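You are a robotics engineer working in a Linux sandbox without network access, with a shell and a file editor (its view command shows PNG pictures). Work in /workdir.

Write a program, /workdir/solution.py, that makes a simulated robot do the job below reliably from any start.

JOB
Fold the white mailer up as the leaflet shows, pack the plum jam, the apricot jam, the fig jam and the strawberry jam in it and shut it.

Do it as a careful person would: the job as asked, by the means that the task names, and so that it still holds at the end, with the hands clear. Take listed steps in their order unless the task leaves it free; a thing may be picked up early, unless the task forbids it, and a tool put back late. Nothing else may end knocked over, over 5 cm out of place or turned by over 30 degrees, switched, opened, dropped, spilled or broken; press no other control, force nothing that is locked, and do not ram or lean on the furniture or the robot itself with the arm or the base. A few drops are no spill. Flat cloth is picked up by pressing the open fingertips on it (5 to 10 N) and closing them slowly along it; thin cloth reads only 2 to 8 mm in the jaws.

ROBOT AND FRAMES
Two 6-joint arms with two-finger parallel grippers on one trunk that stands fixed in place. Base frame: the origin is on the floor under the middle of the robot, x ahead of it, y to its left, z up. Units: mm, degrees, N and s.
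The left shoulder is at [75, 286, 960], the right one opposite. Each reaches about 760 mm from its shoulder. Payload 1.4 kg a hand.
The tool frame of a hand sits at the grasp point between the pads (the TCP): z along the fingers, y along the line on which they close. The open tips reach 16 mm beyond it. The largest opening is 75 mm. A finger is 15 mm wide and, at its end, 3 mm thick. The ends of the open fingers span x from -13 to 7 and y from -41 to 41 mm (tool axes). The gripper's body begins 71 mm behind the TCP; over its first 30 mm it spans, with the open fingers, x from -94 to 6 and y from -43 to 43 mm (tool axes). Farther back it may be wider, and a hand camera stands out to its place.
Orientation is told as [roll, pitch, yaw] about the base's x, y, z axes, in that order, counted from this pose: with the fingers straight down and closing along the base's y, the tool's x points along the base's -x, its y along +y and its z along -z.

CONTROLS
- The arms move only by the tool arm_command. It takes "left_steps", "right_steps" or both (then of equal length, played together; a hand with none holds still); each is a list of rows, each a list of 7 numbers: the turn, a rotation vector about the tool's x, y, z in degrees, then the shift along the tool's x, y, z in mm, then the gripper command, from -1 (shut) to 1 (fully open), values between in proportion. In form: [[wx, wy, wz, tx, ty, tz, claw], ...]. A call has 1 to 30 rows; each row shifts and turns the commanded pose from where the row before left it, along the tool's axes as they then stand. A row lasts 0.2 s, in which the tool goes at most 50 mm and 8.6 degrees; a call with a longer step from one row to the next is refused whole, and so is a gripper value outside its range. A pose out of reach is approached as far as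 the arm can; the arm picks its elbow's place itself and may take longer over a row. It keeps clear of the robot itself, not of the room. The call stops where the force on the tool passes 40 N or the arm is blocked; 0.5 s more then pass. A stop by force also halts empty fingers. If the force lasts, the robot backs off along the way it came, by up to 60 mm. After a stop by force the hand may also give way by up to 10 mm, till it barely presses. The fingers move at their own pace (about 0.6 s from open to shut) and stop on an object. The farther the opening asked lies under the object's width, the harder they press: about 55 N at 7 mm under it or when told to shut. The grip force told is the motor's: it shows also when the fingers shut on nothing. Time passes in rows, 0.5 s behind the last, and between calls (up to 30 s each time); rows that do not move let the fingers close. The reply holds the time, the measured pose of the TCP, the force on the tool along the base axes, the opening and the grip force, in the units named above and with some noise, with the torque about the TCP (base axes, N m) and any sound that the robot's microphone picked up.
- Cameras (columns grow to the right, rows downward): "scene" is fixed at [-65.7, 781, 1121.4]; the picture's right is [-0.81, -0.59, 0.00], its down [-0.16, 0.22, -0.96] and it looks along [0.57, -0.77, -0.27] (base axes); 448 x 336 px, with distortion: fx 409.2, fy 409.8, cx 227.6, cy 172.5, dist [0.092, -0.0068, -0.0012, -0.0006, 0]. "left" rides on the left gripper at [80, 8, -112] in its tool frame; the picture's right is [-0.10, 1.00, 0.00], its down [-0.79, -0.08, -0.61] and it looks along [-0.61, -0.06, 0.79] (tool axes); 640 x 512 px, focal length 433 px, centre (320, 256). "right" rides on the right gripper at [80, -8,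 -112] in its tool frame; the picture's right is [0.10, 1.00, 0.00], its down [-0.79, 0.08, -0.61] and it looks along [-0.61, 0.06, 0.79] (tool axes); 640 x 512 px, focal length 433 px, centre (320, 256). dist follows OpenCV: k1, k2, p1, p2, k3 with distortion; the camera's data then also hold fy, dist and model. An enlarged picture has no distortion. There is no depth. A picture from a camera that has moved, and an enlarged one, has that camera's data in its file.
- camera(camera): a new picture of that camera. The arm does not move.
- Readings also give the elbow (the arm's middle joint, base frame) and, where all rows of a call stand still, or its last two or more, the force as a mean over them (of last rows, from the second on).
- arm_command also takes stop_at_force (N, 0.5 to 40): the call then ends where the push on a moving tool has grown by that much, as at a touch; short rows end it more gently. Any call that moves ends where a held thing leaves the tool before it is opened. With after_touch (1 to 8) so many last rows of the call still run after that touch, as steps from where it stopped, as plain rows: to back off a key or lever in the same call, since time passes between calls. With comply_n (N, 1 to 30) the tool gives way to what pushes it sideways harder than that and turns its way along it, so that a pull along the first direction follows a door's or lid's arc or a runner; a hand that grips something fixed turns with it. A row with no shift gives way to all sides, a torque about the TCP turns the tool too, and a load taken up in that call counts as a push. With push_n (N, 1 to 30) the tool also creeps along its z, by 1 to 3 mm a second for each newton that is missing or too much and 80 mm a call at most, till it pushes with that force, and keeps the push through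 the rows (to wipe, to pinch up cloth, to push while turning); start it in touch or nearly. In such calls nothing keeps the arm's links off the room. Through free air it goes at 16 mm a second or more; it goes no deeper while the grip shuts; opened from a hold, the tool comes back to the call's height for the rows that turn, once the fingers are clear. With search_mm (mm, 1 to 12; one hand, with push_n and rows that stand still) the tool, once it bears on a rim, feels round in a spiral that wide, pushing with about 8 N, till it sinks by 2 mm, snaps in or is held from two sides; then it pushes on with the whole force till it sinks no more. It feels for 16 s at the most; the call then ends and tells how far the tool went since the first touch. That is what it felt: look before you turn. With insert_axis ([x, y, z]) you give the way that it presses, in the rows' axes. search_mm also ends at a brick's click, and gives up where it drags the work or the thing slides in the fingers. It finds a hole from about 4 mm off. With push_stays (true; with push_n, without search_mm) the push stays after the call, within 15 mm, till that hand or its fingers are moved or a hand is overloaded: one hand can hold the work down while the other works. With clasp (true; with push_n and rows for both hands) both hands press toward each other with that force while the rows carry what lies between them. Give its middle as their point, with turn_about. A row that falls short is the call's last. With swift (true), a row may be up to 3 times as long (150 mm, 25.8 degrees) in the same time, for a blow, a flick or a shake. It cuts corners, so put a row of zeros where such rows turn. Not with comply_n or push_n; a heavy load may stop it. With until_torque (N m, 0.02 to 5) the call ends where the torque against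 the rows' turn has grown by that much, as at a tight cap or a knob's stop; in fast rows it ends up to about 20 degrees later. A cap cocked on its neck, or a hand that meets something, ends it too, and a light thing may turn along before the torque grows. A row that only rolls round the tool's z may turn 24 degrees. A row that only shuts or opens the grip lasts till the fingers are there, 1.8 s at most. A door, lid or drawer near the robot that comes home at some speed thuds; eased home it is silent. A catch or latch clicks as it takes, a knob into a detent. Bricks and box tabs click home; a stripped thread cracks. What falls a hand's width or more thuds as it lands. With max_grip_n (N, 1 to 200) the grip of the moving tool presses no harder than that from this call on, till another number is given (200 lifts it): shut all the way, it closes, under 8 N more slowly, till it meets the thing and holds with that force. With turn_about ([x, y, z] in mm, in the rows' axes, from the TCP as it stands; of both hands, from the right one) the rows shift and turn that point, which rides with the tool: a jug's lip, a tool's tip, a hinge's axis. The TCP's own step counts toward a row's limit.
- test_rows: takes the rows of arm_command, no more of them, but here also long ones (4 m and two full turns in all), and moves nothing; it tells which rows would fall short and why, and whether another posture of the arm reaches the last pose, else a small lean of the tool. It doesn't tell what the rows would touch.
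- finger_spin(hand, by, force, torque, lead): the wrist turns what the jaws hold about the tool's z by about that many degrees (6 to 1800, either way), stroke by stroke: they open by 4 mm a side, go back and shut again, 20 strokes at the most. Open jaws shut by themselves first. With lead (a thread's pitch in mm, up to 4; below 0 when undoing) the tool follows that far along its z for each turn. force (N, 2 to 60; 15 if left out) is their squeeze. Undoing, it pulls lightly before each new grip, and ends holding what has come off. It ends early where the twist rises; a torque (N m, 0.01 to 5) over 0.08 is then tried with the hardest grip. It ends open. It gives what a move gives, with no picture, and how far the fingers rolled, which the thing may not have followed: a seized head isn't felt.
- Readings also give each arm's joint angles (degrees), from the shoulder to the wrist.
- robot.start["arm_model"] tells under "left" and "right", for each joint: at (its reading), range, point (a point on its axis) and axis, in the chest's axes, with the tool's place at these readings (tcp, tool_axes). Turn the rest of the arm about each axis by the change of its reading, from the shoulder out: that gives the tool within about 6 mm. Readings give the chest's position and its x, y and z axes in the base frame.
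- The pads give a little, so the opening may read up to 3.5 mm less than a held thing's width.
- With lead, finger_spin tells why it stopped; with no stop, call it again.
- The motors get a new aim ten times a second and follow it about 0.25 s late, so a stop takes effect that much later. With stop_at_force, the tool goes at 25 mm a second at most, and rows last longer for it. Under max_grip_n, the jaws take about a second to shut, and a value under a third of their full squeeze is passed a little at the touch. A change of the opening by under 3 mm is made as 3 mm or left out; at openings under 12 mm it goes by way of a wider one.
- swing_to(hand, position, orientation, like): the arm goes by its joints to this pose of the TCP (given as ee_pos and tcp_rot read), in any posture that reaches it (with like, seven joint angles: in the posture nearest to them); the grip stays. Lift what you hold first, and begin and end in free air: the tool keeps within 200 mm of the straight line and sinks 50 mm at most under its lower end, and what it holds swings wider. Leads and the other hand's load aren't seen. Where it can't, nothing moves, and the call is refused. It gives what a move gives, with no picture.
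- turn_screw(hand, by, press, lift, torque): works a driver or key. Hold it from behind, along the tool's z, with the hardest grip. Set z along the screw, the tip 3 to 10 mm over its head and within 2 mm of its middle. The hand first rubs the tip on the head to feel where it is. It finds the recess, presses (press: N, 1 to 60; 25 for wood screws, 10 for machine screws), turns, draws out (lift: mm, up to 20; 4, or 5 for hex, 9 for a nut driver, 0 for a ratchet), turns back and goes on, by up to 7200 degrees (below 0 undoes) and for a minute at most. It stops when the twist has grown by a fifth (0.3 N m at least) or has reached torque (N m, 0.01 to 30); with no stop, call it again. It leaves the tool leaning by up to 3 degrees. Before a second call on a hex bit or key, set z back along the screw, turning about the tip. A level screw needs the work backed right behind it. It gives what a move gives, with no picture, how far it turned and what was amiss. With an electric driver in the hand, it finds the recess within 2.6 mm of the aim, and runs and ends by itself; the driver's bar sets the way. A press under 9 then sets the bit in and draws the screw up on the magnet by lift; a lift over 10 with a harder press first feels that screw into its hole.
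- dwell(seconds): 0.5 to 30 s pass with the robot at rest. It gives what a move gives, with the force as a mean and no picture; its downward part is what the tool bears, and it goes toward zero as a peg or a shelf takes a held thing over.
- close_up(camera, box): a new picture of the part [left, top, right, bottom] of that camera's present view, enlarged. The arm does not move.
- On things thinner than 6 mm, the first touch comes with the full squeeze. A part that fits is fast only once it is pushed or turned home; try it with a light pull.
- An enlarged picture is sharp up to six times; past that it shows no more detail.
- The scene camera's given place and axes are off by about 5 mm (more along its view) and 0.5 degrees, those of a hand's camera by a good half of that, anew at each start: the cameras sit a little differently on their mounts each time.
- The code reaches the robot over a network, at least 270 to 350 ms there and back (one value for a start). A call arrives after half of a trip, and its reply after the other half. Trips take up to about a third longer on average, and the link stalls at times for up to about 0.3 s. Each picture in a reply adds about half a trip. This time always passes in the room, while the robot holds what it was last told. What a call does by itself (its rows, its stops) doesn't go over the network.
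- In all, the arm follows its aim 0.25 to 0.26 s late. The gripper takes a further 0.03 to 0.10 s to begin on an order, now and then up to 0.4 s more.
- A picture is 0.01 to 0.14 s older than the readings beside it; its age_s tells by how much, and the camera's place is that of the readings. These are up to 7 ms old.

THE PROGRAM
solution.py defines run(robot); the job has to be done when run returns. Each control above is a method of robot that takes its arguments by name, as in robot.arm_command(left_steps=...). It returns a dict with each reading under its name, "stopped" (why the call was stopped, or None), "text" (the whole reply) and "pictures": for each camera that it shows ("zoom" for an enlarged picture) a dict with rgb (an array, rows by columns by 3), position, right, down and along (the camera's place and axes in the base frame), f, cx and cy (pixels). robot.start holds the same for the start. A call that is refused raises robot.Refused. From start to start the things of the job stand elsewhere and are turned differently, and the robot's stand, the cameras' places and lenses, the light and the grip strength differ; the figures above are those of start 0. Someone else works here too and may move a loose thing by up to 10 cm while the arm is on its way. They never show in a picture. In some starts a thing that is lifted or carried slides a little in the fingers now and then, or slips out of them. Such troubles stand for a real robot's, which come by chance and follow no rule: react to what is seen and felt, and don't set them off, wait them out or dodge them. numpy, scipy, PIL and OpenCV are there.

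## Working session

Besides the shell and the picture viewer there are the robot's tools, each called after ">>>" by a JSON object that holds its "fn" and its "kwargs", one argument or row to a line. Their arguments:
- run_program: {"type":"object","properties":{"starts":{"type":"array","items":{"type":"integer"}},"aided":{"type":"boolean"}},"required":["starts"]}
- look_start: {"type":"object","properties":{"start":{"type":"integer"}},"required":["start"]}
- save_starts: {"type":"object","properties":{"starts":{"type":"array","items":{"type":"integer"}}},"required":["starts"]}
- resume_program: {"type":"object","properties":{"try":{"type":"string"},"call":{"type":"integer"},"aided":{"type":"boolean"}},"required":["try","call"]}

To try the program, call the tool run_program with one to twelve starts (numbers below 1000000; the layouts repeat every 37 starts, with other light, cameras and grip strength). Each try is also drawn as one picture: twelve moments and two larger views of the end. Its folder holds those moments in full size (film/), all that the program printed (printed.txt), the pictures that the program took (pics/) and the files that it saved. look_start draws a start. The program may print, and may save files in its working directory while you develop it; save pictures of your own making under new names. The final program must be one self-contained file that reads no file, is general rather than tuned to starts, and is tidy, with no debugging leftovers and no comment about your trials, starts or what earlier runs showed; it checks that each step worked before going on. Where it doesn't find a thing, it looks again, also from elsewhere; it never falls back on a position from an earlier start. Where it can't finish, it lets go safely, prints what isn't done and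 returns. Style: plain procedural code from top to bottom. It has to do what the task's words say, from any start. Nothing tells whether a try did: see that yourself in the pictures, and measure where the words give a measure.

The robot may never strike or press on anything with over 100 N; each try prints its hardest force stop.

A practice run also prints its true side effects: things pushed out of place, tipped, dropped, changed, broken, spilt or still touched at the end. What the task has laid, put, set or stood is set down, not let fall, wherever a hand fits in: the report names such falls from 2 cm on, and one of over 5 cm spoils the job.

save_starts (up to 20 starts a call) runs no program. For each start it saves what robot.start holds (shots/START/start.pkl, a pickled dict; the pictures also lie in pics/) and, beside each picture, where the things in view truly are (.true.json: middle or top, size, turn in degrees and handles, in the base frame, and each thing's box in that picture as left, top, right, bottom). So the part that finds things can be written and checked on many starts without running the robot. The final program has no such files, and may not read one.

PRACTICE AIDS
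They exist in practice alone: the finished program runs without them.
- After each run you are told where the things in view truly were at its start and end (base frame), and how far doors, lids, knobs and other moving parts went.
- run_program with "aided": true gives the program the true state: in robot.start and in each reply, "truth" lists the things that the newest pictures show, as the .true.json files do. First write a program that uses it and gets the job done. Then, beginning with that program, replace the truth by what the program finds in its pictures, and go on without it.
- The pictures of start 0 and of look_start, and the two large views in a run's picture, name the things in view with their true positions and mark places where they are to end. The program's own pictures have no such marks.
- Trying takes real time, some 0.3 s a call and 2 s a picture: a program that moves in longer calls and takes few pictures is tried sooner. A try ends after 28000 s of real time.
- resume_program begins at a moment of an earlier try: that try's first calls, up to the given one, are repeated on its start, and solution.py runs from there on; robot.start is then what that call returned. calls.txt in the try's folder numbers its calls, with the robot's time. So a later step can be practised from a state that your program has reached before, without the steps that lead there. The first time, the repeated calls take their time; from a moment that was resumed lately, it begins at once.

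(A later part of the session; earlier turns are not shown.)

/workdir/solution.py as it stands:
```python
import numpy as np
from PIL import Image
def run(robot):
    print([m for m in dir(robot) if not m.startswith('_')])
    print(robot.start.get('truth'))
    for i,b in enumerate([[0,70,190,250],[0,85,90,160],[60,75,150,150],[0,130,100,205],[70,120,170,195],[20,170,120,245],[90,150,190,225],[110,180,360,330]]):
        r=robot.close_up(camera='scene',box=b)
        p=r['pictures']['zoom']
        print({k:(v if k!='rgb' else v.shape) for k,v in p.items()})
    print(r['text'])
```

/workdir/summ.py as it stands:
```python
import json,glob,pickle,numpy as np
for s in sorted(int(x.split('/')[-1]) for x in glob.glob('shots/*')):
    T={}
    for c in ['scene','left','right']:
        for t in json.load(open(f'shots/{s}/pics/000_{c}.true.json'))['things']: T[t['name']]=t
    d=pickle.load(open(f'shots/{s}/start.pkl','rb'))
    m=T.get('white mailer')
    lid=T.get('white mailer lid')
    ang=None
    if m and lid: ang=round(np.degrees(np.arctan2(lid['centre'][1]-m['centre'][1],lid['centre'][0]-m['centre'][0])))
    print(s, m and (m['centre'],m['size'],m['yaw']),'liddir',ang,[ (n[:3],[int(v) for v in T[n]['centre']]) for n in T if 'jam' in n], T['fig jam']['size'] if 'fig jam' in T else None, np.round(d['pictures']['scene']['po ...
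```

```bash
cd /workdir; python3 summ.py | tail -17 | cut -c1-260; ls -R runs/003_start1; head -c 600 runs/003_start1/printed.txt; cat runs/003_start1/calls.txt; python3 -c "
from PIL import Image
import glob
fs=sorted(glob.glob('runs/003_start1/pics/*zoom*.png'))
W=Image.new('RGB',(448*4,336*2))
for i,f in enumerate(fs): W.paste(Image.open(f),(448*(i%4),336*(i//4)))
W.save('pics/z.png')
"
```

```text
20 ([441.0, 260.0, 771.0], [176.0, 115.0, 3.0], -94.0) liddir None [('plu', [610, -209, 799]), ('apr', [675, -162, 799]), ('fig', [628, -97, 799]), ('str', [563, -144, 799])] [45.0, 44.0, 46.0] [ 383.  971. 1121.] [295.8, 156.3, 1015.0] [266.4, -452.7, 981.5]
21 ([525.0, 167.0, 771.0], [176.0, 115.0, 3.0], 51.0) liddir 141 [('plu', [485, -204, 799]), ('apr', [503, -126, 799]), ('fig', [425, -108, 799]), ('str', [407, -186, 799])] [45.0, 44.0, 46.0] [  71.  786. 1263.] [302.3, 141.4, 983.5] [255.8, -469.8, 983.4]
22 ([437.0, 205.0, 771.0], [176.0, 115.0, 3.0], -83.0) liddir None [('plu', [545, -236, 799]), ('apr', [566, -159, 799]), ('fig', [489, -138, 799]), ('str', [468, -215, 799])] [45.0, 44.0, 46.0] [ 528.  919. 1202.] [265.3, 70.9, 982.6] [253.1, -466.9, 1012.7]
23 ([383.0, 187.0, 771.0], [176.0, 115.0, 3.0], -76.0) liddir None [('plu', [562, -252, 799]), ('apr', [518, -186, 799]), ('fig', [451, -231, 799]), ('str', [496, -297, 799])] [45.0, 44.0, 46.0] [ 227.  829. 1257.] [266.7, 65.6, 982.8] [237.4, -484.1, 981.3]
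24 ([333.0, 169.0, 771.0], [176.0, 115.0, 3.0], -93.0) liddir None [('plu', [485, -267, 799]), ('apr', [440, -201, 799]), ('fig', [374, -246, 799]), ('str', [419, -312, 799])] [45.0, 44.0, 46.0] [-100. 1102. 1206.] [262.0, 76.9, 983.0] [227.1, -494.7, 1027.8]
25 ([380.0, 279.0, 771.0], [176.0, 115.0, 3.0], -103.0) liddir None [('plu', [431, -228, 799]), ('apr', [465, -156, 799]), ('fig', [392, -122, 799]), ('str', [359, -195, 799])] [45.0, 44.0, 46.0] [ -94. 1209. 1184.] [340.6, 200.8, 983.0] [266.9, -451.9, 979.3]
26 ([390.0, 75.0, 771.0], [176.0, 115.0, 3.0], -14.0) liddir None [('plu', [416, -317, 799]), ('apr', [488, -352, 799]), ('fig', [523, -280, 799]), ('str', [451, -245, 799]), ('jam', [469, -298, 776])] [45.0, 44.0, 46.0] [ 449. 1195. 1180.] [271.7, 41.9, 984.0
27 ([434.0, 295.0, 771.0], [176.0, 115.0, 3.0], -106.0) liddir None [('plu', [510, -39, 799]), ('apr', [435, -9, 799]), ('fig', [406, -84, 799]), ('str', [481, -113, 799])] [45.0, 44.0, 46.0] [ 219.  964. 1100.] [355.0, 253.7, 982.4] [286.5, -416.6, 983.2]
28 ([426.0, 229.0, 771.0], [176.0, 115.0, 3.0], -90.0) liddir None [('plu', [529, -137, 799]), ('apr', [455, -168, 799]), ('fig', [485, -242, 799]), ('str', [559, -211, 799])] [45.0, 44.0, 46.0] [ 112.  841. 1203.] [312.9, 116.1, 982.9] [255.0, -463.9, 981.4]
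29 ([410.0, 224.0, 771.0], [176.0, 115.0, 3.0], -110.0) liddir None [('plu', [583, -181, 799]), ('apr', [554, -106, 799]), ('fig', [479, -136, 799]), ('str', [509, -210, 799])] [45.0, 44.0, 46.0] [-136.  678. 1200.] [312.5, 122.8, 982.5] [262.9, -460.2, 981.1]
30 ([482.0, 270.0, 771.0], [176.0, 115.0, 3.0], -78.0) liddir None [('plu', [515, -196, 799]), ('apr', [587, -162, 799]), ('fig', [553, -90, 799]), ('str', [481, -124, 799])] [45.0, 44.0, 46.0] [ 315.  976. 1110.] [296.2, 156.9, 982.6] [269.1, -445.8, 980.8]
31 ([425.0, 185.0, 771.0], [176.0, 115.0, 3.0], -100.0) liddir None [('plu', [605, -76, 799]), ('apr', [528, -56, 799]), ('fig', [508, -133, 799]), ('str', [585, -153, 799])] [45.0, 44.0, 46.0] [ -23. 1138. 1392.] [292.7, 160.6, 982.8] [304.1, -138.0, 983.1]
32 ([462.0, 110.0, 771.0], [176.0, 115.0, 3.0], -72.0) liddir None [('plu', [559, -268, 799]), ('apr', [639, -263, 799]), ('fig', [635, -183, 799]), ('str', [555, -188, 799])] [45.0, 44.0, 46.0] [ 194.  767. 1129.] [314.8, 113.1, 982.8] [332.1, -214.6, 982.6]
33 ([457.0, 271.0, 771.0], [176.0, 115.0, 3.0], -81.0) liddir None [('plu', [424, -187, 799]), ('apr', [462, -258, 799]), ('fig', [532, -220, 799]), ('str', [494, -149, 799])] [45.0, 44.0, 46.0] [ 188.  934. 1140.] [305.8, 137.5, 1007.1] [258.7, -459.7, 1017.6
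34 ([392.0, 271.0, 771.0], [176.0, 115.0, 3.0], -66.0) liddir None [('plu', [596, -119, 799]), ('apr', [565, -46, 799]), ('fig', [492, -77, 799]), ('str', [523, -150, 799])] [45.0, 44.0, 46.0] [  -0.  856. 1101.] [285.9, 175.2, 1019.9] [279.8, -435.5, 1028.3]
35 ([388.0, 149.0, 771.0], [176.0, 115.0, 3.0], -86.0) liddir None [('plu', [497, -108, 799]), ('apr', [443, -167, 799]), ('fig', [502, -221, 799]), ('str', [556, -162, 799]), ('jam', [499, -164, 776])] [45.0, 44.0, 46.0] [  86.  778. 1093.] [258.3, 87.2, 1015
36 ([433.0, 240.0, 771.0], [176.0, 115.0, 3.0], -105.0) liddir None [('plu', [481, -200, 799]), ('apr', [492, -279, 799]), ('fig', [571, -268, 799]), ('str', [560, -189, 799])] [45.0, 44.0, 46.0] [ 180.  894. 1175.] [304.2, 140.6, 983.8] [250.5, -474.0, 983.8]
runs/003_start1:
calls.txt
film
film.png
pics
printed.txt
solution.py

runs/003_start1/film:
00_0s.png
01_0s.png
02_0s.png
03_0s.png
04_0s.png
05_0s.png
06_4s.png
07_4s.png
08_4s.png
09_4s.png
10_4s.png
11_4s.png

runs/003_start1/pics:
000_left.json
000_left.png
000_right.json
000_right.png
000_scene.json
000_scene.png
001_zoom.json
001_zoom.png
002_zoom.json
002_zoom.png
003_zoom.json
003_zoom.png
004_zoom.json
004_zoom.png
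005_zoom.json
005_zoom.png
006_zoom.json
006_zoom.png
007_zoom.json
007_zoom.png
008_zoom.json
008_zoom.png
['Refused', 'start']
[{'name': 'white mailer', 'centre': [315.0, 119.0, 771.0], 'size': [176.0, 115.0, 3.0], 'yaw': -90.0, 'tilt': 0, 'foot_top_z': [770.0, 773.0]}, {'name': 'plum jam', 'centre': [465.0, -314.0, 799.0], 'size': [45.0, 44.0, 46.0], 'yaw': -174.0, 'tilt': 0, 'foot_top_z': [776.0, 822.0]}, {'name': 'white mailer inside', 'top': [319.0, 119.0, 773.0], 'size': [132.0, 88.0], 'yaw': -90.0}, {'name': 'apricot jam', 'centre': [386.0, -305.0, 799.0], 'size': [45.0, 44.0, 46.0], 'yaw': 162.0, 'tilt': 0, 'foot_top_z': [776.0, 822.0]}, {'name': 'fig jam', 'centre': [377.0, -385.0, 799.0],1 0.2 s close_up
2 0.7 s close_up
3 1.1 s close_up
4 1.6 s close_up
5 2.1 s close_up
6 2.6 s close_up
7 3.0 s close_up
8 3.5 s close_up
```

View /workdir/pics/z.png

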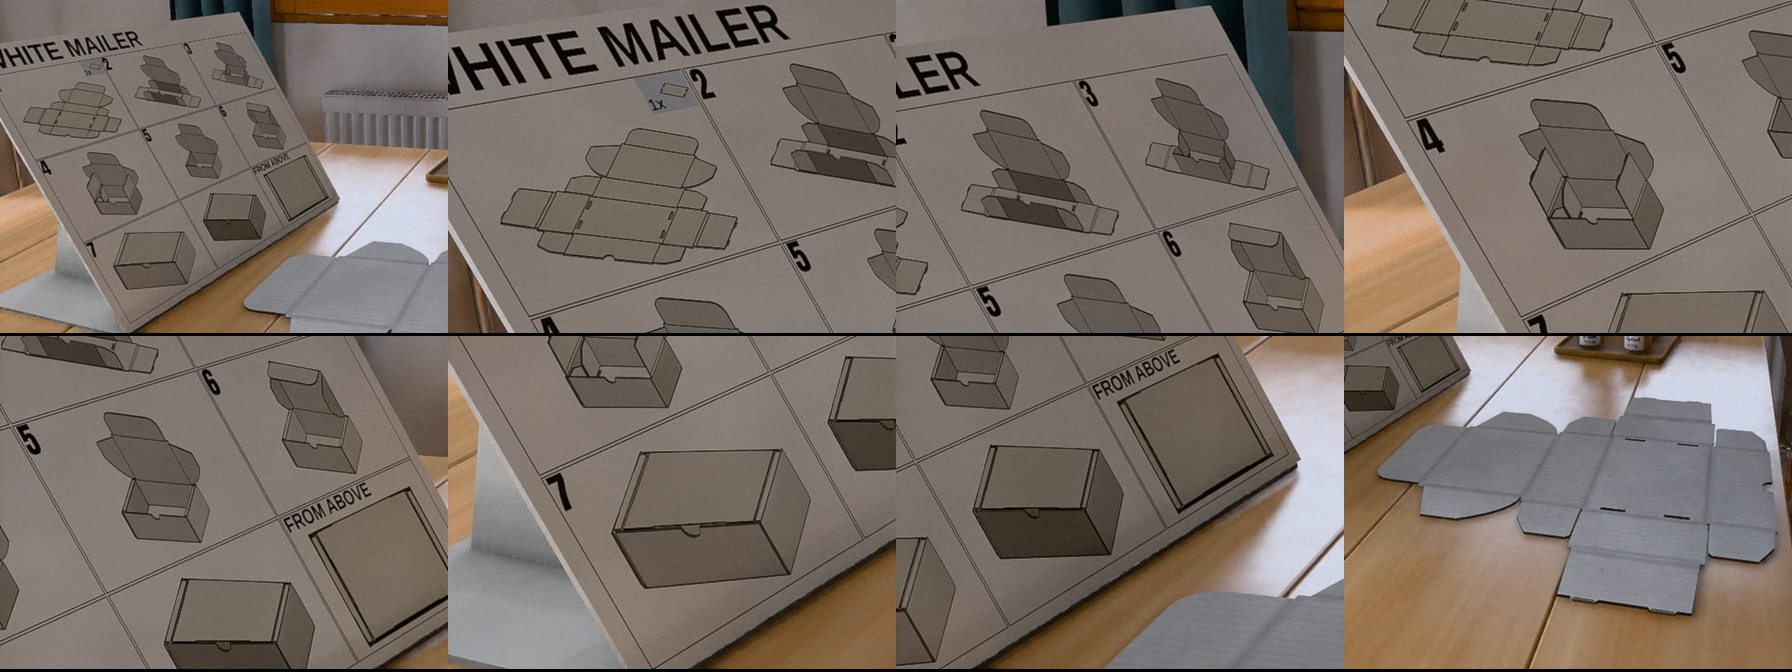

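View /workdir/runs/003_start1/film.png

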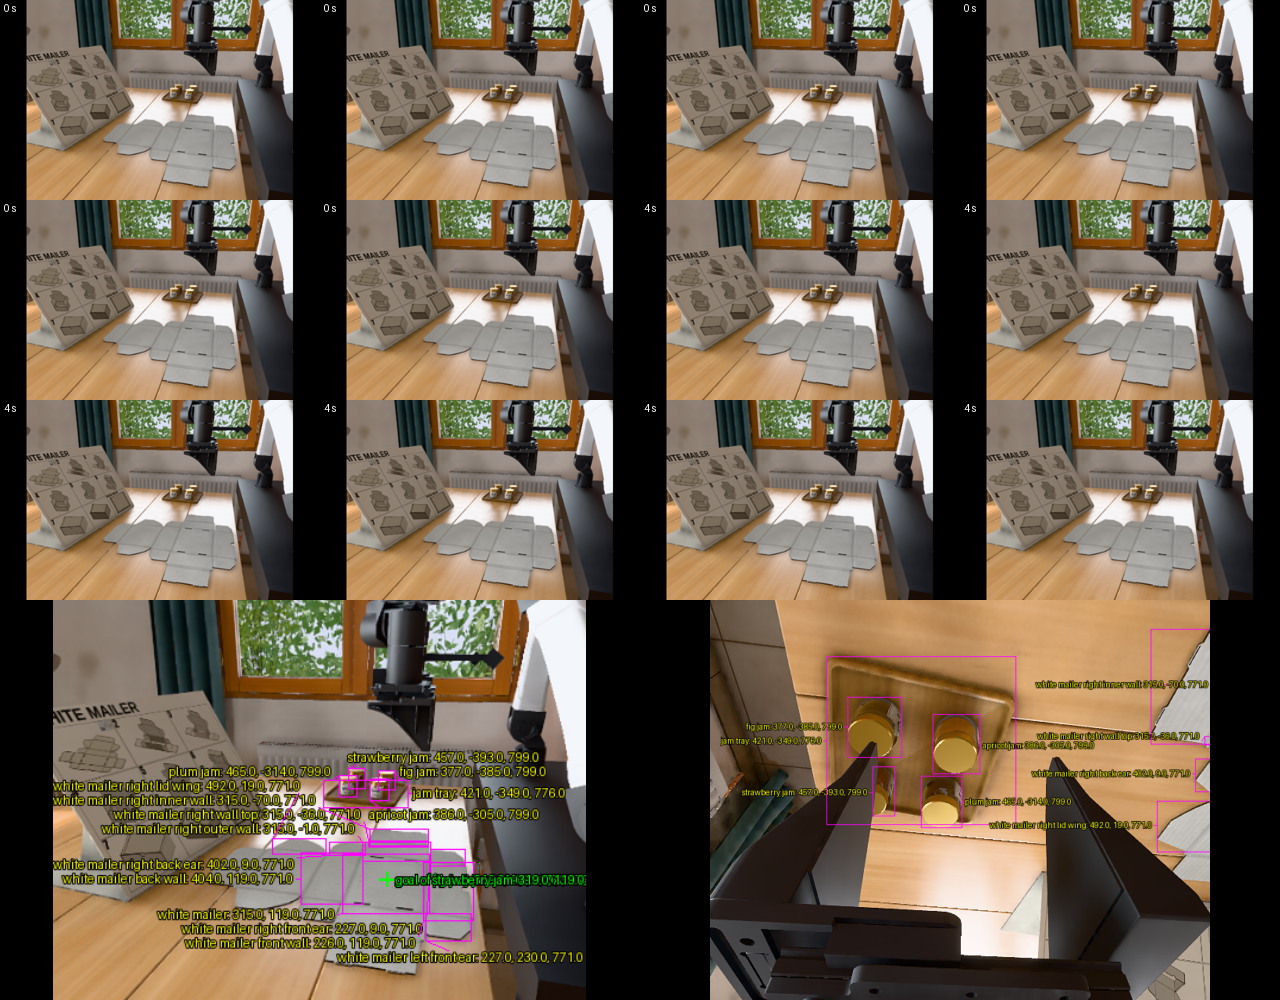

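```bash
cd /workdir; python3 -c "
from PIL import Image
print(Image.open('runs/003_start1/film/00_0s.png').size,Image.open('runs/003_start1/film.png').size)
W=Image.new('RGB',(448*4,336*3))
for k,i in enumerate([13,14,18,19,21,26,27,29,31,32,34,35]): W.paste(Image.open(f'shots/{i}/pics/000_scene.png'),(448*(k%4),336*(k//4)))
W.save('pics/scenes.png')
"
```

```text
(640, 400) (1280, 1000)
```

View /workdir/pics/scenes.png

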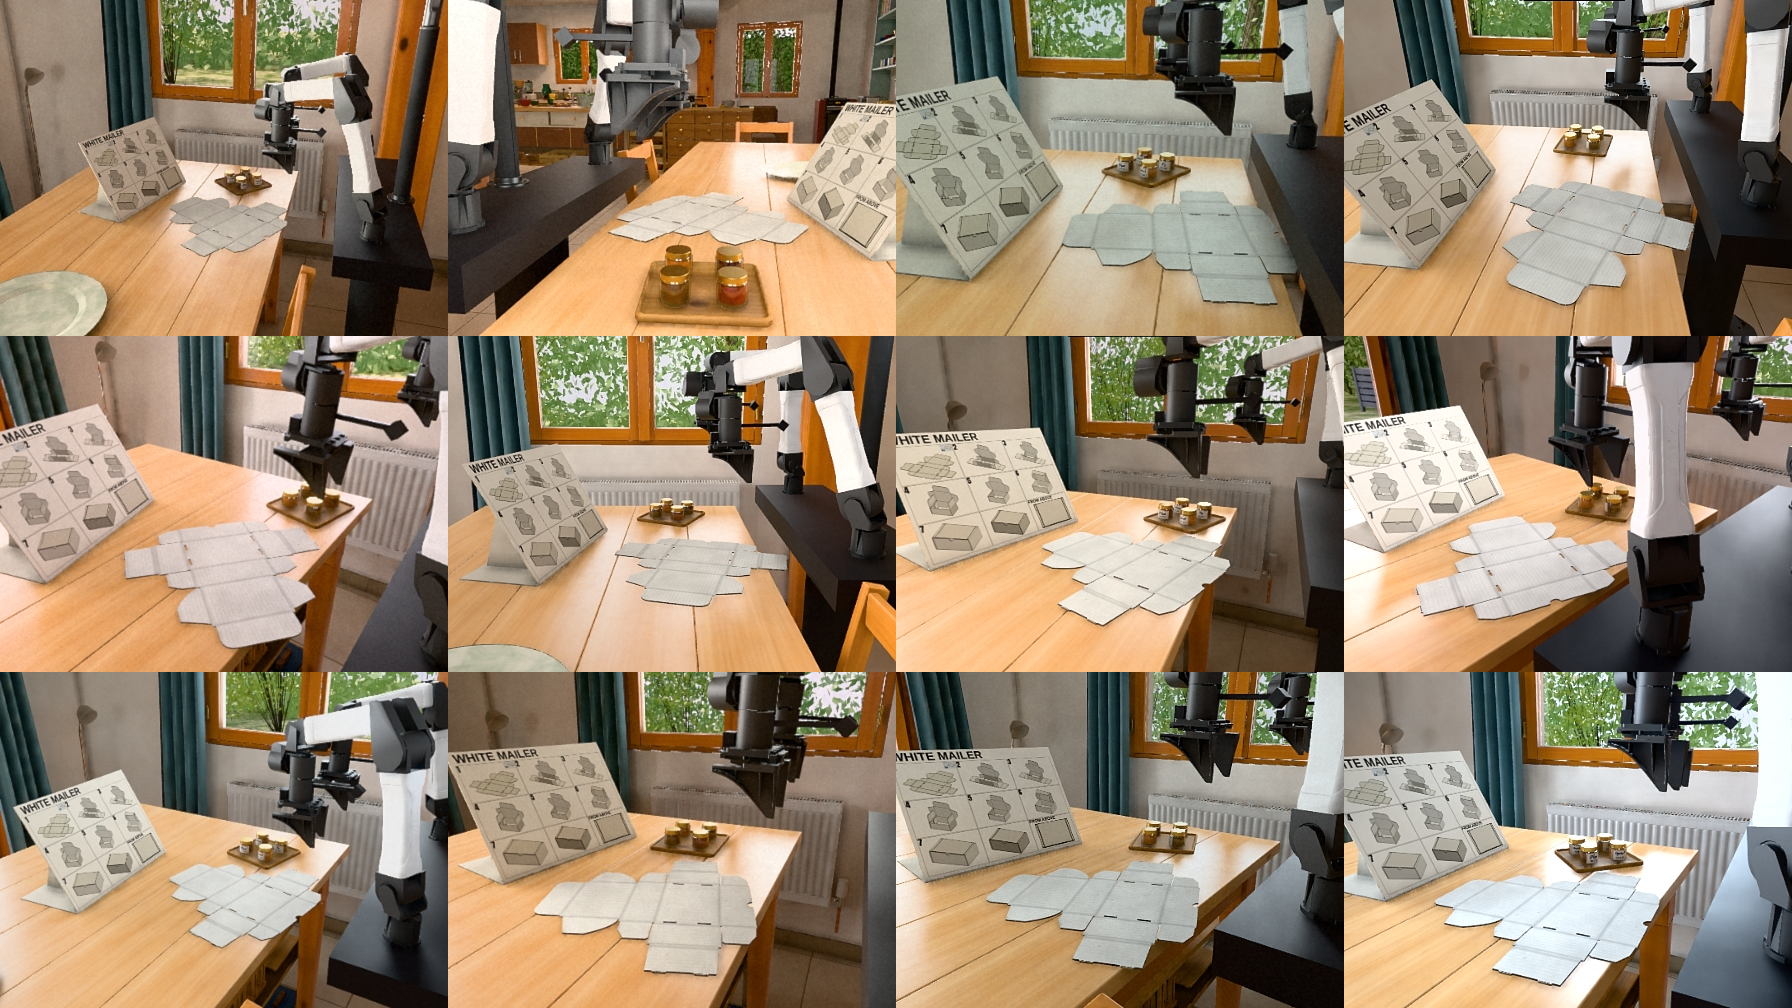

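```bash
mkdir -p /workdir/dev; cd /workdir; cat > dev/base.py <<'E'
import numpy as np, cv2, pickle, time
from scipy.spatial.transform import Rotation as Rot
R0 = np.diag([-1.0, 1.0, -1.0])
def rv(v): return Rot.from_rotvec(np.radians(v)).as_matrix()
def logr(R): return np.degrees(Rot.from_matrix(R).as_rotvec())
def rpy(a): return Rot.from_euler('xyz', a, degrees=True).as_matrix() @ R0
def to_rpy(R): return Rot.from_matrix(R @ R0).as_euler('xyz', degrees=True)
def unit(v):
    v = np.asarray(v, float); return v / np.linalg.norm(v)
def frame(z, x):
    z = unit(z); x = np.asarray(x, float); x = unit(x - z * (x @ z))
    return np.column_stack([x, np.cross(z, x), z])
class S: pass
G = S()
def init(robot):
    G.r = robot; G.last = robot.start; G.n = 0
    G.cmd = {h: meas(h) for h in ('left', 'right')}
    G.grip = {h: np.clip(robot.start[h + '_finger_gap'] / 37.5 - 1, -1, 1) for h in ('left', 'right')}
    G.log = []
def meas(h):
    return np.array(G.last[h + '_ee_pos'], float), rpy(G.last[h + '_tcp_rot'])
def note(r, tag=''):
    G.n += 1
    if 'left_ee_pos' in r: G.last = r
    G.log.append((tag, {k: v for k, v in r.items() if k != 'pictures'}, {h: G.cmd[h] for h in G.cmd}))
    return r
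def show(tag, hs=('left', 'right')):
    r = G.last
    for h in hs:
        p, R = meas(h)
        print(G.n, tag, h[0], 'pos', p, 'err', np.round(p - G.cmd[h][0], 1), 'rerr', np.round(logr(R @ G.cmd[h][1].T), 1), 'F', r[h + '_contact_force'], 'gap', r[h + '_finger_gap'], 'q', r[h + '_joint angles'], r['stopped'] or '')
def rows_for(h, poses):
    p, R = G.cmd[h]; out = []
    for q, Q, g in poses:
        out.append([*map(float, logr(R.T @ Q)), *map(float, R.T @ (q - p)), float(g)])
        p, R = q, Q
    return out
def interp(h, way, step, ang):
    p, R = G.cmd[h]; g0 = G.grip[h]; out = []
    for w in way:
        q = np.array(w[0], float) if w[0] is not None else p; Q = w[1] if w[1] is not None else R; g = w[2] if len(w) > 2 else g0
        d = logr(R.T @ Q); n = max(1, int(np.ceil(max(np.linalg.norm(q - p) / step, np.linalg.norm(d) / ang))))
        for i in range(1, n + 1): out.append((p + (q - p) * i / n, R @ rv(d * i / n), g))
        p, R, g0 = q, Q, g
    return out
def go(left=None, right=None, step=30, ang=7, tag='', **kw):
    P = {h: interp(h, w, step, ang) for h, w in (('left', left), ('right', right)) if w}
    n = max(len(v) for v in P.values())
    for v in P.values(): v += [v[-1]] * (n - len(v))
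    for i in range(0, n, 30):
        a = {h + '_steps': rows_for(h, v[i:i + 30]) for h, v in P.items()}
        r = G.r.arm_command(**a, **kw)
        for h, v in P.items():
            e = v[i:i + 30][-1]; G.cmd[h] = (e[0], e[1]); G.grip[h] = e[2]
        note(r, tag)
        if r['stopped']: break
    show(tag, list(P))
    return r
def pic(cam, name=None, box=None):
    r = G.r.camera(camera=cam) if box is None else G.r.close_up(camera=cam, box=box)
    note(r, 'pic')
    p = r['pictures'][cam if box is None else 'zoom']
    if name: pickle.dump((p, {k: v for k, v in r.items() if k != 'pictures'}, {k: v for k, v in G.last.items() if k != 'pictures'}), open(name + '.pkl', 'wb'))
    return p
def angles(r=None):
    r = r or G.last
    return {t['name'].replace('white mailer ', ''): t['now'] for t in r.get('truth', []) if 'now' in t}
E
cat > dev/mk.sh <<'E'
#!/bin/bash
cd /workdir; cat "$@" > solution.py; python3 -m py_compile solution.py
E
chmod +x dev/mk.sh
cat > dev/e1.py <<'E'
def run(robot):
    init(robot)
    r = go(left=[([300, 119, 1000], rpy([0, 0, 0]), -1)], tag='a')
    print(r['text']); print(r.keys()); print(r['pictures'].keys())
    pic('left', 'a1')
    for k in range(3): go(left=[(None, None)], tag='still')
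    r = go(left=[([380, 119, 1080], rpy([0, -10, 0]), 1)], tag='b')
    pic('left', 'a2')
    r = go(left=[([400, 119, 1000], rpy([0, 20, 0]), 1)], tag='c')
    pic('left', 'a3')
    r = go(left=[([400, 119, 900], rpy([0, 30, 0]), 1)], tag='d')
    pic('left', 'a4')
    r = go(left=[([330, 119, 900], rpy([0, 0, 0]), 1)], tag='e')
    pic('left', 'a5')
    pic('scene', 's1', [200, 40, 380, 180])
    print(robot.test_rows(left_steps=[[0,0,0,-500,0,0,1]])['text'])
E
dev/mk.sh dev/base.py dev/e1.py
```

```text
(no output)
```

>>> {"fn": "run_program", "kwargs": {
  "starts": [1],
  "aided": true
}}

```text
start 1: the program ran to its end; ended at 14 s after 15 calls; force stops 0; side effects: none; picture: runs/005_start1/film.png
truly, at the start (base frame, mm): white mailer middle [315.0, 119.0, 771.0], turned -90.0 degrees; plum jam middle [465.0, -314.0, 799.0], turned -174.0 degrees; white mailer inside top [319.0, 119.0, 773.0], turned -90.0 degrees; apricot jam middle [386.0, -305.0, 799.0], turned 162.0 degrees; fig jam middle [377.0, -385.0, 799.0], turned -174.0 degrees; strawberry jam middle [457.0, -393.0, 799.0], turned 162.0 degrees; white mailer right outer wall middle [315.0, -1.0, 771.0], turned to -0.0 degrees (shut 90.0, open 0.0); white mailer right front ear middle [227.0, 9.0, 771.0], turned to -0.0 degrees (shut 90.0, open 0.0); white mailer right wall top middle [315.0, -36.0, 771.0], turned to -0.0 degrees (shut 90.0, open 0.0); white mailer right inner wall middle [315.0, -70.0, 771.0], turned to 0.0 degrees (shut 90.0, open 0.0); white mailer front wall middle [226.0, 119.0, 771.0], turned to 0.0 degrees (shut 90.0, open 0.0); white mailer right back ear middle [402.0, 9.0, 771.0], turned to -0.0 degrees (shut 90.0, open 0.0); jam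 tray middle [421.0, -349.0, 776.0], turned 174.0 degrees; white mailer back wall middle [404.0, 119.0, 771.0], turned to -0.0 degrees (shut 90.0, open 0.0); white mailer right lid wing middle [492.0, 19.0, 771.0], turned to 0.0 degrees (shut 90.0, open 0.0); white mailer left front ear middle [227.0, 230.0, 771.0], turned to -0.0 degrees (shut 90.0, open 0.0)
truly, at the end (base frame, mm): white mailer middle [315.0, 119.0, 771.0], turned -90.0 degrees; plum jam middle [465.0, -314.0, 799.0], turned -174.0 degrees; white mailer inside top [319.0, 119.0, 773.0], turned -90.0 degrees; apricot jam middle [386.0, -305.0, 799.0], turned 162.0 degrees; fig jam middle [377.0, -385.0, 799.0], turned -174.0 degrees; strawberry jam middle [457.0, -393.0, 799.0], turned 162.0 degrees; white mailer front wall middle [226.0, 119.0, 771.0], turned to 0.0 degrees (shut 90.0, open 0.0); white mailer back wall middle [404.0, 119.0, 771.0], turned to -0.0 degrees (shut 90.0, open 0.0); white mailer left outer wall middle [315.0, 239.0, 771.0], turned to -0.0 degrees (shut 90.0, open 0.0); white mailer right outer wall middle [315.0, -1.0, 771.0], turned to -0.0 degrees (shut 90.0, open 0.0); white mailer left front ear middle [227.0, 230.0, 771.0], turned to -0.0 degrees (shut 90.0, open 0.0); white mailer right front ear middle [227.0, 9.0, 771.0], turned to -0.0 degrees (shut 90.0, open 0.0); white mailer left back ear middle [403.0, 230.0, 771.0], turned to 0.0 degrees (shut 90.0, open 0.0); white mailer right back ear middle [402.0, 9.0, 771.0], turned to -0.0 degrees (shut 90.0, open 0.0); white mailer left wall top middle [315.0, 274.0, 771.0], turned to -0.0 degrees (shut 90.0, open 0.0); white mailer right wall top middle [315.0, -36.0, 771.0], turned to -0.0 degrees (shut 90.0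, open 0.0)
truly, parts that move: white mailer right outer wall turns from 90 (shut) to 0 (open) degrees: -0 at the start, -0 to -0 on the way, -0 at the end; white mailer right front ear turns from 90 (shut) to 0 (open) degrees: -0 at the start, -0 to -0 on the way, -0 at the end; white mailer right wall top turns from 90 (shut) to 0 (open) degrees: -0 at the start, -0 to -0 on the way, -0 at the end; white mailer right inner wall turns from 90 (shut) to 0 (open) degrees: 0 at the start, 0 to 0 on the way, 0 at the end; white mailer front wall turns from 90 (shut) to 0 (open) degrees: 0 at the start, 0 to 0 on the way, 0 at the end; white mailer right back ear turns from 90 (shut) to 0 (open) degrees: -0 at the start, -0 to -0 on the way, -0 at the end; white mailer back wall turns from 90 (shut) to 0 (open) degrees: -0 at the start, -0 to -0 on the way, -0 at the end; white mailer right lid wing turns from 90 (shut) to 0 (open) degrees: 0 at the start, 0 to 0 on the way, 0 at the end
2.2, -0.9, 0.8] gap 0.0 q [32.6, 14.4, 0.0, 84.3, 81.1, 90.2, 33.4] 
clock: 1.6
left_ee_pos: [300.6, 118.0, 997.2]
left_tcp_rot: [0.1, -0.3, 0.7]
left_contact_force: [2.2, -0.9, 0.8]
left_ft_torque: [0.05, -0.02, 0.0]
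left_finger_gap: 0.0
left_finger_force: 43.7
left_joint angles: [32.6, 14.4, 0.0, 84.3, 81.1, 90.2, 33.4]
left_elbow: [132.0, 253.9, 1216.0]
right_ee_pos: [287.6, -306.5, 982.2]
right_tcp_rot: [0.3, -0.3, 0.5]
right_contact_force: [0.5, 0.3, 0.3]
right_ft_torque: [-0.03, 0.02, 0.01]
right_finger_gap: 74.9
right_finger_force: 0.0
right_joint angles: [-1.5, -0.5, 0.0, 104.5, 75.6, 89.7, -2.0]
right_elbow: [78.0, -300.0, 1224.0]
left joints allow a turn about the tool's z of: [160.0, -80.0]
chest position: [0.1, -0.1, 960.2]
chest axes: [[1.0, 0.0, 0.0], [0.0, 1.0, 0.0], [0.0, 0.0, 1.0]]
dict_keys(['stopped', 'text', 'clock', 'left_ee_pos', 'left_tcp_rot', 'left_contact_force', 'left_ft_torque', 'left_finger_gap', 'left_finger_force', 'left_joint angles', 'left_elbow', 'right_ee_pos', 'right_tcp_rot', 'right_contact_force', 'right_ft_torque', 'right_finger_gap', 'right_finger_force', 'right_joint angles', 'right_elbow', "left joints allow a turn about the tool's z of", 'chest position', 'chest axes', 'truth', 'pictures'])
dict_keys([])
3 still l pos [300.  118.5 996.7] err [ 0.  -0.5 -3.3] rerr [ 0.2 -0.2  0.4] F [1.3, -1.4, 0.6] gap 0.0 q [32.6, 14.3, 0.0, 84.5, 81.1, 90.2, 33.0] 
4 still l pos [300.  118.6 996.7] err [ 0.  -0.4 -3.3] rerr [ 0.2 -0.2  0.4] F [2.2, -1.0, 0.2] gap 0.0 q [32.6, 14.3, 0.0, 84.5, 81.1, 90.2, 33.0] 
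5 still l pos [299.9 118.6 996.7] err [-0.1 -0.4 -3.3] rerr [ 0.2 -0.2  0.4] F [1.2, -1.1, 0.4] gap 0.0 q [32.6, 14.3, 0.0, 84.5, 81.1, 90.2, 33.0] 
6 b l pos [ 338.5  115.8 1033.6] err [-41.5  -3.2 -46.4] rerr [-0.9  4.7  0.7] F [-2.4, 1.1, -0.9] gap 74.9 q [30.5, 19.3, 0.0, 68.9, 86.8, 91.9, 31.1] 
8 c l pos [ 336.8  119.5 1030.4] err [-63.2   0.5  30.4] rerr [ -0.1 -24.1   0.6] F [0.9, -0.4, 0.1] gap 74.9 q [30.2, 19.6, 0.0, 69.3, 87.5, 91.9, 30.7] 
10 d l pos [374.6 120.  939.1] err [-25.4   1.   39.1] rerr [  0.7 -23.6   0.3] F [-1.8, 1.7, -1.1] gap 74.9 q [25.7, 35.6, 0.0, 68.6, 81.9, 87.7, 26.0] 
12 e l pos [308.  121.  907.6] err [-22.    2.    7.6] rerr [  0.1 -21.7  -0.7] F [1.7, -0.2, 0.8] gap 74.9 q [38.3, 1.4, 0.0, 119.6, 41.6, 103.2, 35.6] 
left hand would fall short: row 1 (row 1: joint 4 at its end (1 is at the shoulder); short by 262.0 mm and 0.0 degrees; no clear posture reaches the last pose from here)
```

```bash
cd /workdir; ls runs/005_start1 runs/005_start1/pics; head -3 runs/005_start1/printed.txt; cat > dev/mont.py <<'E'
import sys,glob
from PIL import Image, ImageDraw
def mont(fs,out,cols=3,w=None):
    ims=[Image.open(f).convert('RGB') for f in fs]
    w=w or max(i.size[0] for i in ims)
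    ims=[i.resize((w,int(i.size[1]*w/i.size[0])),Image.LANCZOS) for i in ims]
    h=max(i.size[1] for i in ims)
    W=Image.new('RGB',(w*min(cols,len(ims)),h*((len(ims)+cols-1)//cols)))
    for k,(i,f) in enumerate(zip(ims,fs)):
        ImageDraw.Draw(i).text((3,3),f.split('/')[-1],fill=(255,0,0)); W.paste(i,(w*(k%cols),h*(k//cols)))
    W.save(out)
if __name__=='__main__':
    cols=int(sys.argv[1]); w=int(sys.argv[2]); mont(sys.argv[3:],'/workdir/pics/m.png',cols,w)
E
python3 dev/mont.py 3 600 runs/005_start1/pics/00[1-9]*.png
```

```text
runs/005_start1:
a1.pkl
a2.pkl
a3.pkl
a4.pkl
a5.pkl
calls.txt
film
film.png
pics
printed.txt
s1.pkl
solution.py

runs/005_start1/pics:
000_left.json
000_left.png
000_right.json
000_right.png
000_scene.json
000_scene.png
002_left.json
002_left.png
008_left.json
008_left.png
010_left.json
010_left.png
012_left.json
012_left.png
015_left.json
015_left.png
016_zoom.json
016_zoom.png
1 a l pos [300.6 118.  997.2] err [ 0.6 -1.  -2.8] rerr [ 0.1 -0.3  0.7] F [2.2, -0.9, 0.8] gap 0.0 q [32.6, 14.4, 0.0, 84.3, 81.1, 90.2, 33.4] 
clock: 1.6
left_ee_pos: [300.6, 118.0, 997.2]
```

View /workdir/pics/m.png

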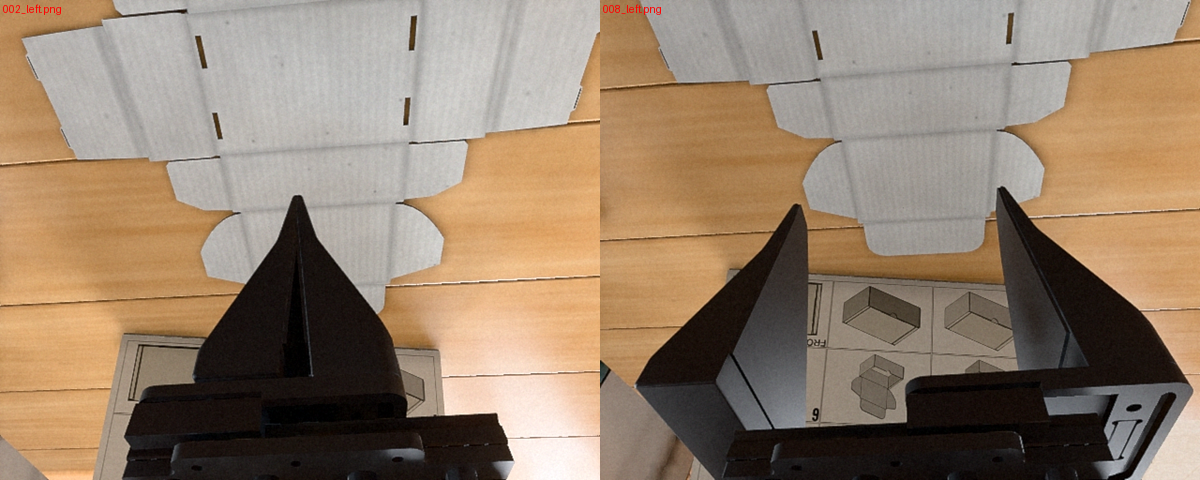

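```bash
cd /workdir; cat > dev/kinfit.py <<'E'
import pickle,numpy as np
np.set_printoptions(precision=3,suppress=True,linewidth=200)
exec(open('dev/base.py').read())
for s in [0,1,5,13]:
  d=pickle.load(open(f'shots/{s}/start.pkl','rb'))
  for h in ['left','right']:
    m=d['arm_model'][h]
    P=np.array(m['point']);A=np.array(m['axis']);at=np.array(m['at']);tcp=np.array(m['tcp']);R=np.array(m['tool_axes']).T
    tgt=np.array([0,0,0,90,0,90,0.])
    for i in range(7):
        if i==2: continue
        Q=rv(unit(A[i])*(tgt[i]-at[i]))
        for j in range(i+1,7):
            P[j]=P[i]+Q@(P[j]-P[i]);A[j]=Q@A[j]
        tcp=P[i]+Q@(tcp-P[i]);R=Q@R
    print(s,h,P.round(1).tolist(),A.round(3).tolist(),tcp,R.round(3).tolist(), d['chest position'])
E
python3 dev/kinfit.py
```

```text
0 left [[60.0, 300.0, -40.9], [80.0, 300.0, 0.0], [80.0, 300.0, 0.0], [80.0, 299.9, 264.0], [325.0, 300.0, 324.0], [399.0, 300.1, 363.4], [434.3, 300.0, 324.0]] [[0.0, 0.0, -1.0], [-0.0, 1.0, 0.0], [0.0, 0.0, 0.0], [-0.0, 1.0, -0.0], [-0.0, 1.0, -0.0], [0.0, 0.0, 1.0], [-1.0, -0.0, 0.0]] [565.299 300.024 279.93 ] [[-0.0, -0.0, 1.0], [0.0, 1.0, 0.0], [-1.0, 0.0, -0.0]] [0.1, 0.1, 960.0]
0 right [[60.0, -300.0, -40.9], [80.0, -300.0, 0.0], [80.0, -300.0, 0.0], [80.0, -300.0, 264.0], [325.0, -299.9, 324.0], [399.0, -300.0, 363.5], [434.3, -300.0, 324.0]] [[0.0, 0.0, 1.0], [-0.0, 1.0, 0.0], [0.0, 0.0, 0.0], [-0.0, 1.0, -0.0], [-0.0, 1.0, 0.0], [0.0, 0.0, -1.0], [1.0, 0.0, 0.0]] [ 565.264 -299.988  280.027] [[0.0, -0.0, 1.0], [0.0, 1.0, 0.0], [-1.0, 0.0, 0.0]] [0.1, 0.1, 960.0]
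1 left [[60.0, 300.0, -40.9], [80.0, 299.9, 0.0], [80.0, 299.9, 0.0], [80.0, 300.0, 264.0], [325.1, 300.0, 323.9], [399.0, 300.0, 363.4], [434.4, 300.0, 323.9]] [[0.0, 0.0, -1.0], [-0.0, 1.0, 0.0], [0.0, 0.0, 0.0], [-0.0, 1.0, 0.0], [-0.0, 1.0, 0.0], [0.0, -0.0, 1.0], [-1.0, -0.0, 0.0]] [565.385 300.077 279.853] [[-0.0, -0.0, 1.0], [0.0, 1.0, 0.0], [-1.0, 0.0, -0.0]] [0.1, -0.1, 960.2]
1 right [[60.0, -300.0, -40.9], [80.0, -300.0, -0.0], [80.0, -300.0, -0.0], [80.0, -299.9, 264.0], [325.0, -300.0, 324.0], [399.0, -300.0, 363.4], [434.3, -300.0, 324.0]] [[0.0, 0.0, 1.0], [0.0, 1.0, 0.0], [0.0, 0.0, 0.0], [0.0, 1.0, -0.0], [0.0, 1.0, 0.0], [-0.0, 0.0, -1.0], [1.0, -0.0, -0.0]] [ 565.373 -300.025  279.981] [[-0.0, -0.0, 1.0], [0.0, 1.0, -0.0], [-1.0, -0.0, -0.0]] [0.1, -0.1, 960.2]
5 left [[60.0, 300.0, -40.9], [80.0, 299.9, 0.0], [80.0, 299.9, 0.0], [80.0, 299.9, 264.0], [325.0, 300.0, 324.0], [399.0, 300.0, 363.5], [434.3, 300.0, 324.0]] [[0.0, 0.0, -1.0], [0.0, 1.0, 0.0], [0.0, 0.0, 0.0], [0.0, 1.0, 0.0], [0.0, 1.0, 0.0], [-0.0, 0.0, 1.0], [-1.0, 0.0, -0.0]] [565.247 299.912 280.025] [[0.0, 0.0, 1.0], [-0.0, 1.0, -0.0], [-1.0, -0.0, 0.0]] [-0.2, -0.1, 960.1]
5 right [[60.0, -300.0, -40.9], [79.9, -300.0, 0.0], [79.9, -300.0, 0.0], [80.0, -300.0, 264.1], [325.0, -300.0, 323.9], [399.0, -300.0, 363.4], [434.3, -300.0, 323.9]] [[0.0, 0.0, 1.0], [0.0, 1.0, 0.0], [0.0, 0.0, 0.0], [0.0, 1.0, -0.0], [0.0, 1.0, 0.0], [-0.0, 0.0, -1.0], [1.0, 0.0, -0.0]] [ 565.31  -300.077  279.939] [[0.0, -0.0, 1.0], [0.0, 1.0, 0.0], [-1.0, 0.0, -0.0]] [-0.2, -0.1, 960.1]
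13 left [[60.0, 300.0, -40.9], [80.0, 300.0, 0.0], [80.0, 300.0, 0.0], [80.0, 300.0, 264.0], [325.0, 300.0, 324.0], [399.1, 300.0, 363.5], [434.4, 300.0, 323.9]] [[0.0, 0.0, -1.0], [0.0, 1.0, 0.0], [0.0, 0.0, 0.0], [0.0, 1.0, -0.0], [0.0, 1.0, -0.0], [0.0, -0.0, 1.0], [-1.0, -0.0, 0.0]] [565.318 300.033 279.905] [[-0.0, -0.0, 1.0], [-0.0, 1.0, 0.0], [-1.0, 0.0, -0.0]] [0.0, 0.1, 960.0]
13 right [[60.0, -300.0, -40.9], [80.1, -300.0, 0.0], [80.1, -300.0, 0.0], [80.0, -300.0, 264.0], [325.0, -299.9, 324.0], [399.0, -300.0, 363.5], [434.3, -299.9, 324.0]] [[0.0, 0.0, 1.0], [-0.0, 1.0, 0.0], [0.0, 0.0, 0.0], [-0.0, 1.0, 0.0], [-0.0, 1.0, 0.0], [0.0, -0.0, -1.0], [1.0, 0.0, 0.0]] [ 565.269 -299.979  280.097] [[0.0, -0.0, 1.0], [0.0, 1.0, 0.0], [-1.0, 0.0, 0.0]] [0.0, 0.1, 960.0]
```

```bash
cd /workdir; cat > dev/kin.py <<'E'
SIDE = {'left': 1.0, 'right': -1.0}
QLO = np.array([-148, -88, 2, -88, 2, -118.0]); QHI = np.array([173, 118, 175, 88, 178, 118.0])
def ik(h, p, R):
    """Joint angles (deg) that put the TCP at p with the axes R, and the spare reach in mm."""
    s = SIDE[h]
    w = np.asarray(p, float) - 166.3 * R[:, 2] - 44.0 * R[:, 0] - np.array([60, 300 * s, 960])
    az = np.arctan2(w[1], w[0]); e = np.array([np.cos(az), np.sin(az), 0]); n = np.array([-e[1], e[0], 0])
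    z = R[:, 2]
    pitch = np.arctan2(-z[2], z @ e); swing = np.arcsin(np.clip(z @ n, -1, 1))
    up = np.array([*(e[:2] * np.sin(pitch)), np.cos(pitch)])
    roll = np.arctan2(np.cross(-up, R[:, 0]) @ z, -up @ R[:, 0])
    r = w @ e - 20 - 74 * np.cos(pitch); t = w[2] + 74 * np.sin(pitch)
    d = np.hypot(r, t); a, b = 264.0, 252.24
    dd = min(d, a + b - 1e-6)
    q2 = np.arctan2(r, t) - np.arccos(np.clip((a * a + dd * dd - b * b) / (2 * a * dd), -1, 1))
    q3 = np.pi - np.arccos(np.clip((a * a + b * b - dd * dd) / (2 * a * b), -1, 1)) + np.arctan2(60, 245)
    q = np.degrees([-s * az, q2, q3, pitch - (q2 + q3 - np.pi / 2), np.pi / 2 + s * swing, -s * roll])
    return q, a + b - d
def margin(h, p, R):
    q, spare = ik(h, p, R)
    return min(np.min(q - QLO), np.min(QHI - q), spare)
def fk(h, q):
    s = SIDE[h]; q = np.asarray(q, float)
    A = rv([0, 0, -s * q[0]]); p = np.array([60, 300 * s, 960.0]) + A @ [20, 0, 0]; pts = [p]
    A = A @ rv([0, q[1], 0]); p = p + A @ [0, 0, 264]; pts.append(p)
    A = A @ rv([0, q[2] - 90, 0]); p = p + A @ [245, 0, 60]; pts.append(p)
    A = A @ rv([0, q[3], 0]); p = p + A @ [74, 0, 0]; pts.append(p)
    A = A @ rv([0, 0, s * (q[4] - 90)]) @ rv([-s * q[5], 0, 0])
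    R = A @ np.array([[0, 0, 1], [0, 1, 0], [-1, 0, 0.0]])
    return p + R @ [44, 0, 166.3], R, pts
E
cat > /tmp/t.py <<'E'
exec(open('dev/base.py').read());exec(open('dev/kin.py').read())
np.set_printoptions(precision=2,suppress=True,linewidth=200)
L=[pickle.load(open(f'shots/{s}/start.pkl','rb')) for s in (0,1,5)]+[pickle.load(open(f'runs/005_start1/a{i}.pkl','rb'))[2] for i in (2,5)]
for d in L:
  for h in ['left','right']:
    q=np.delete(d[h+'_joint angles'],2);p=np.array(d[h+'_ee_pos']);R=rpy(d[h+'_tcp_rot'])
    print(ik(h,p,R)[0]-q, fk(h,q)[0]-p, logr(fk(h,q)[1]@R.T))
for h in ['left','right']:
    q=[20,30,60,40,50,70];p,R,_=fk(h,q);print(ik(h,p,R))
print(pickle.load(open(f'runs/005_start1/a1.pkl','rb'))[1].keys())
E
python3 /tmp/t.py
```

```text
[-0.01  0.03 -0.12  0.05  0.   -0.01] [-0.25  0.15 -0.33] [0.03 0.03 0.  ]
[ 0.01  0.04  0.01  0.07 -0.03 -0.09] [ 0.17 -0.23  0.2 ] [-0.1  -0.08 -0.1 ]
[-0.04  0.   -0.12  0.03 -0.06 -0.04] [-0.27  0.16 -0.49] [0.1  0.01 0.  ]
[-0.02  0.09 -0.04  0.06 -0.01 -0.02] [0.04 0.08 0.13] [-0.01 -0.11 -0.  ]
[ 0.04  0.11 -0.13  0.12  0.03 -0.06] [-0.03  0.08 -0.13] [-0.06 -0.07  0.1 ]
[-0.04 -0.01 -0.03  0.08 -0.05 -0.04] [ 0.22 -0.07 -0.18] [-0.07 -0.02  0.  ]
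[ 0.06 -0.06  0.06  0.01  0.09  0.13] [ 0.31  0.   -0.1 ] [-0.06  0.04 -0.08]
[-0.    0.09 -0.04  0.06 -0.01 -0.  ] [ 0.04 -0.02  0.13] [-0.01 -0.11 -0.  ]
[-0.04  0.04  0.   -0.03 -0.01 -0.03] [-0.16 -0.12  0.18] [-0.01 -0.02 -0.01]
[-0.    0.09 -0.04  0.06 -0.01 -0.  ] [ 0.04 -0.02  0.13] [-0.01 -0.11 -0.  ]
(array([20., 30., 60., 40., 50., 70.]), np.float64(41.43826791397328))
(array([20., 30., 60., 40., 50., 70.]), np.float64(41.43826791397328))
dict_keys(['stopped', 'text', 'taken', 'truth'])
```

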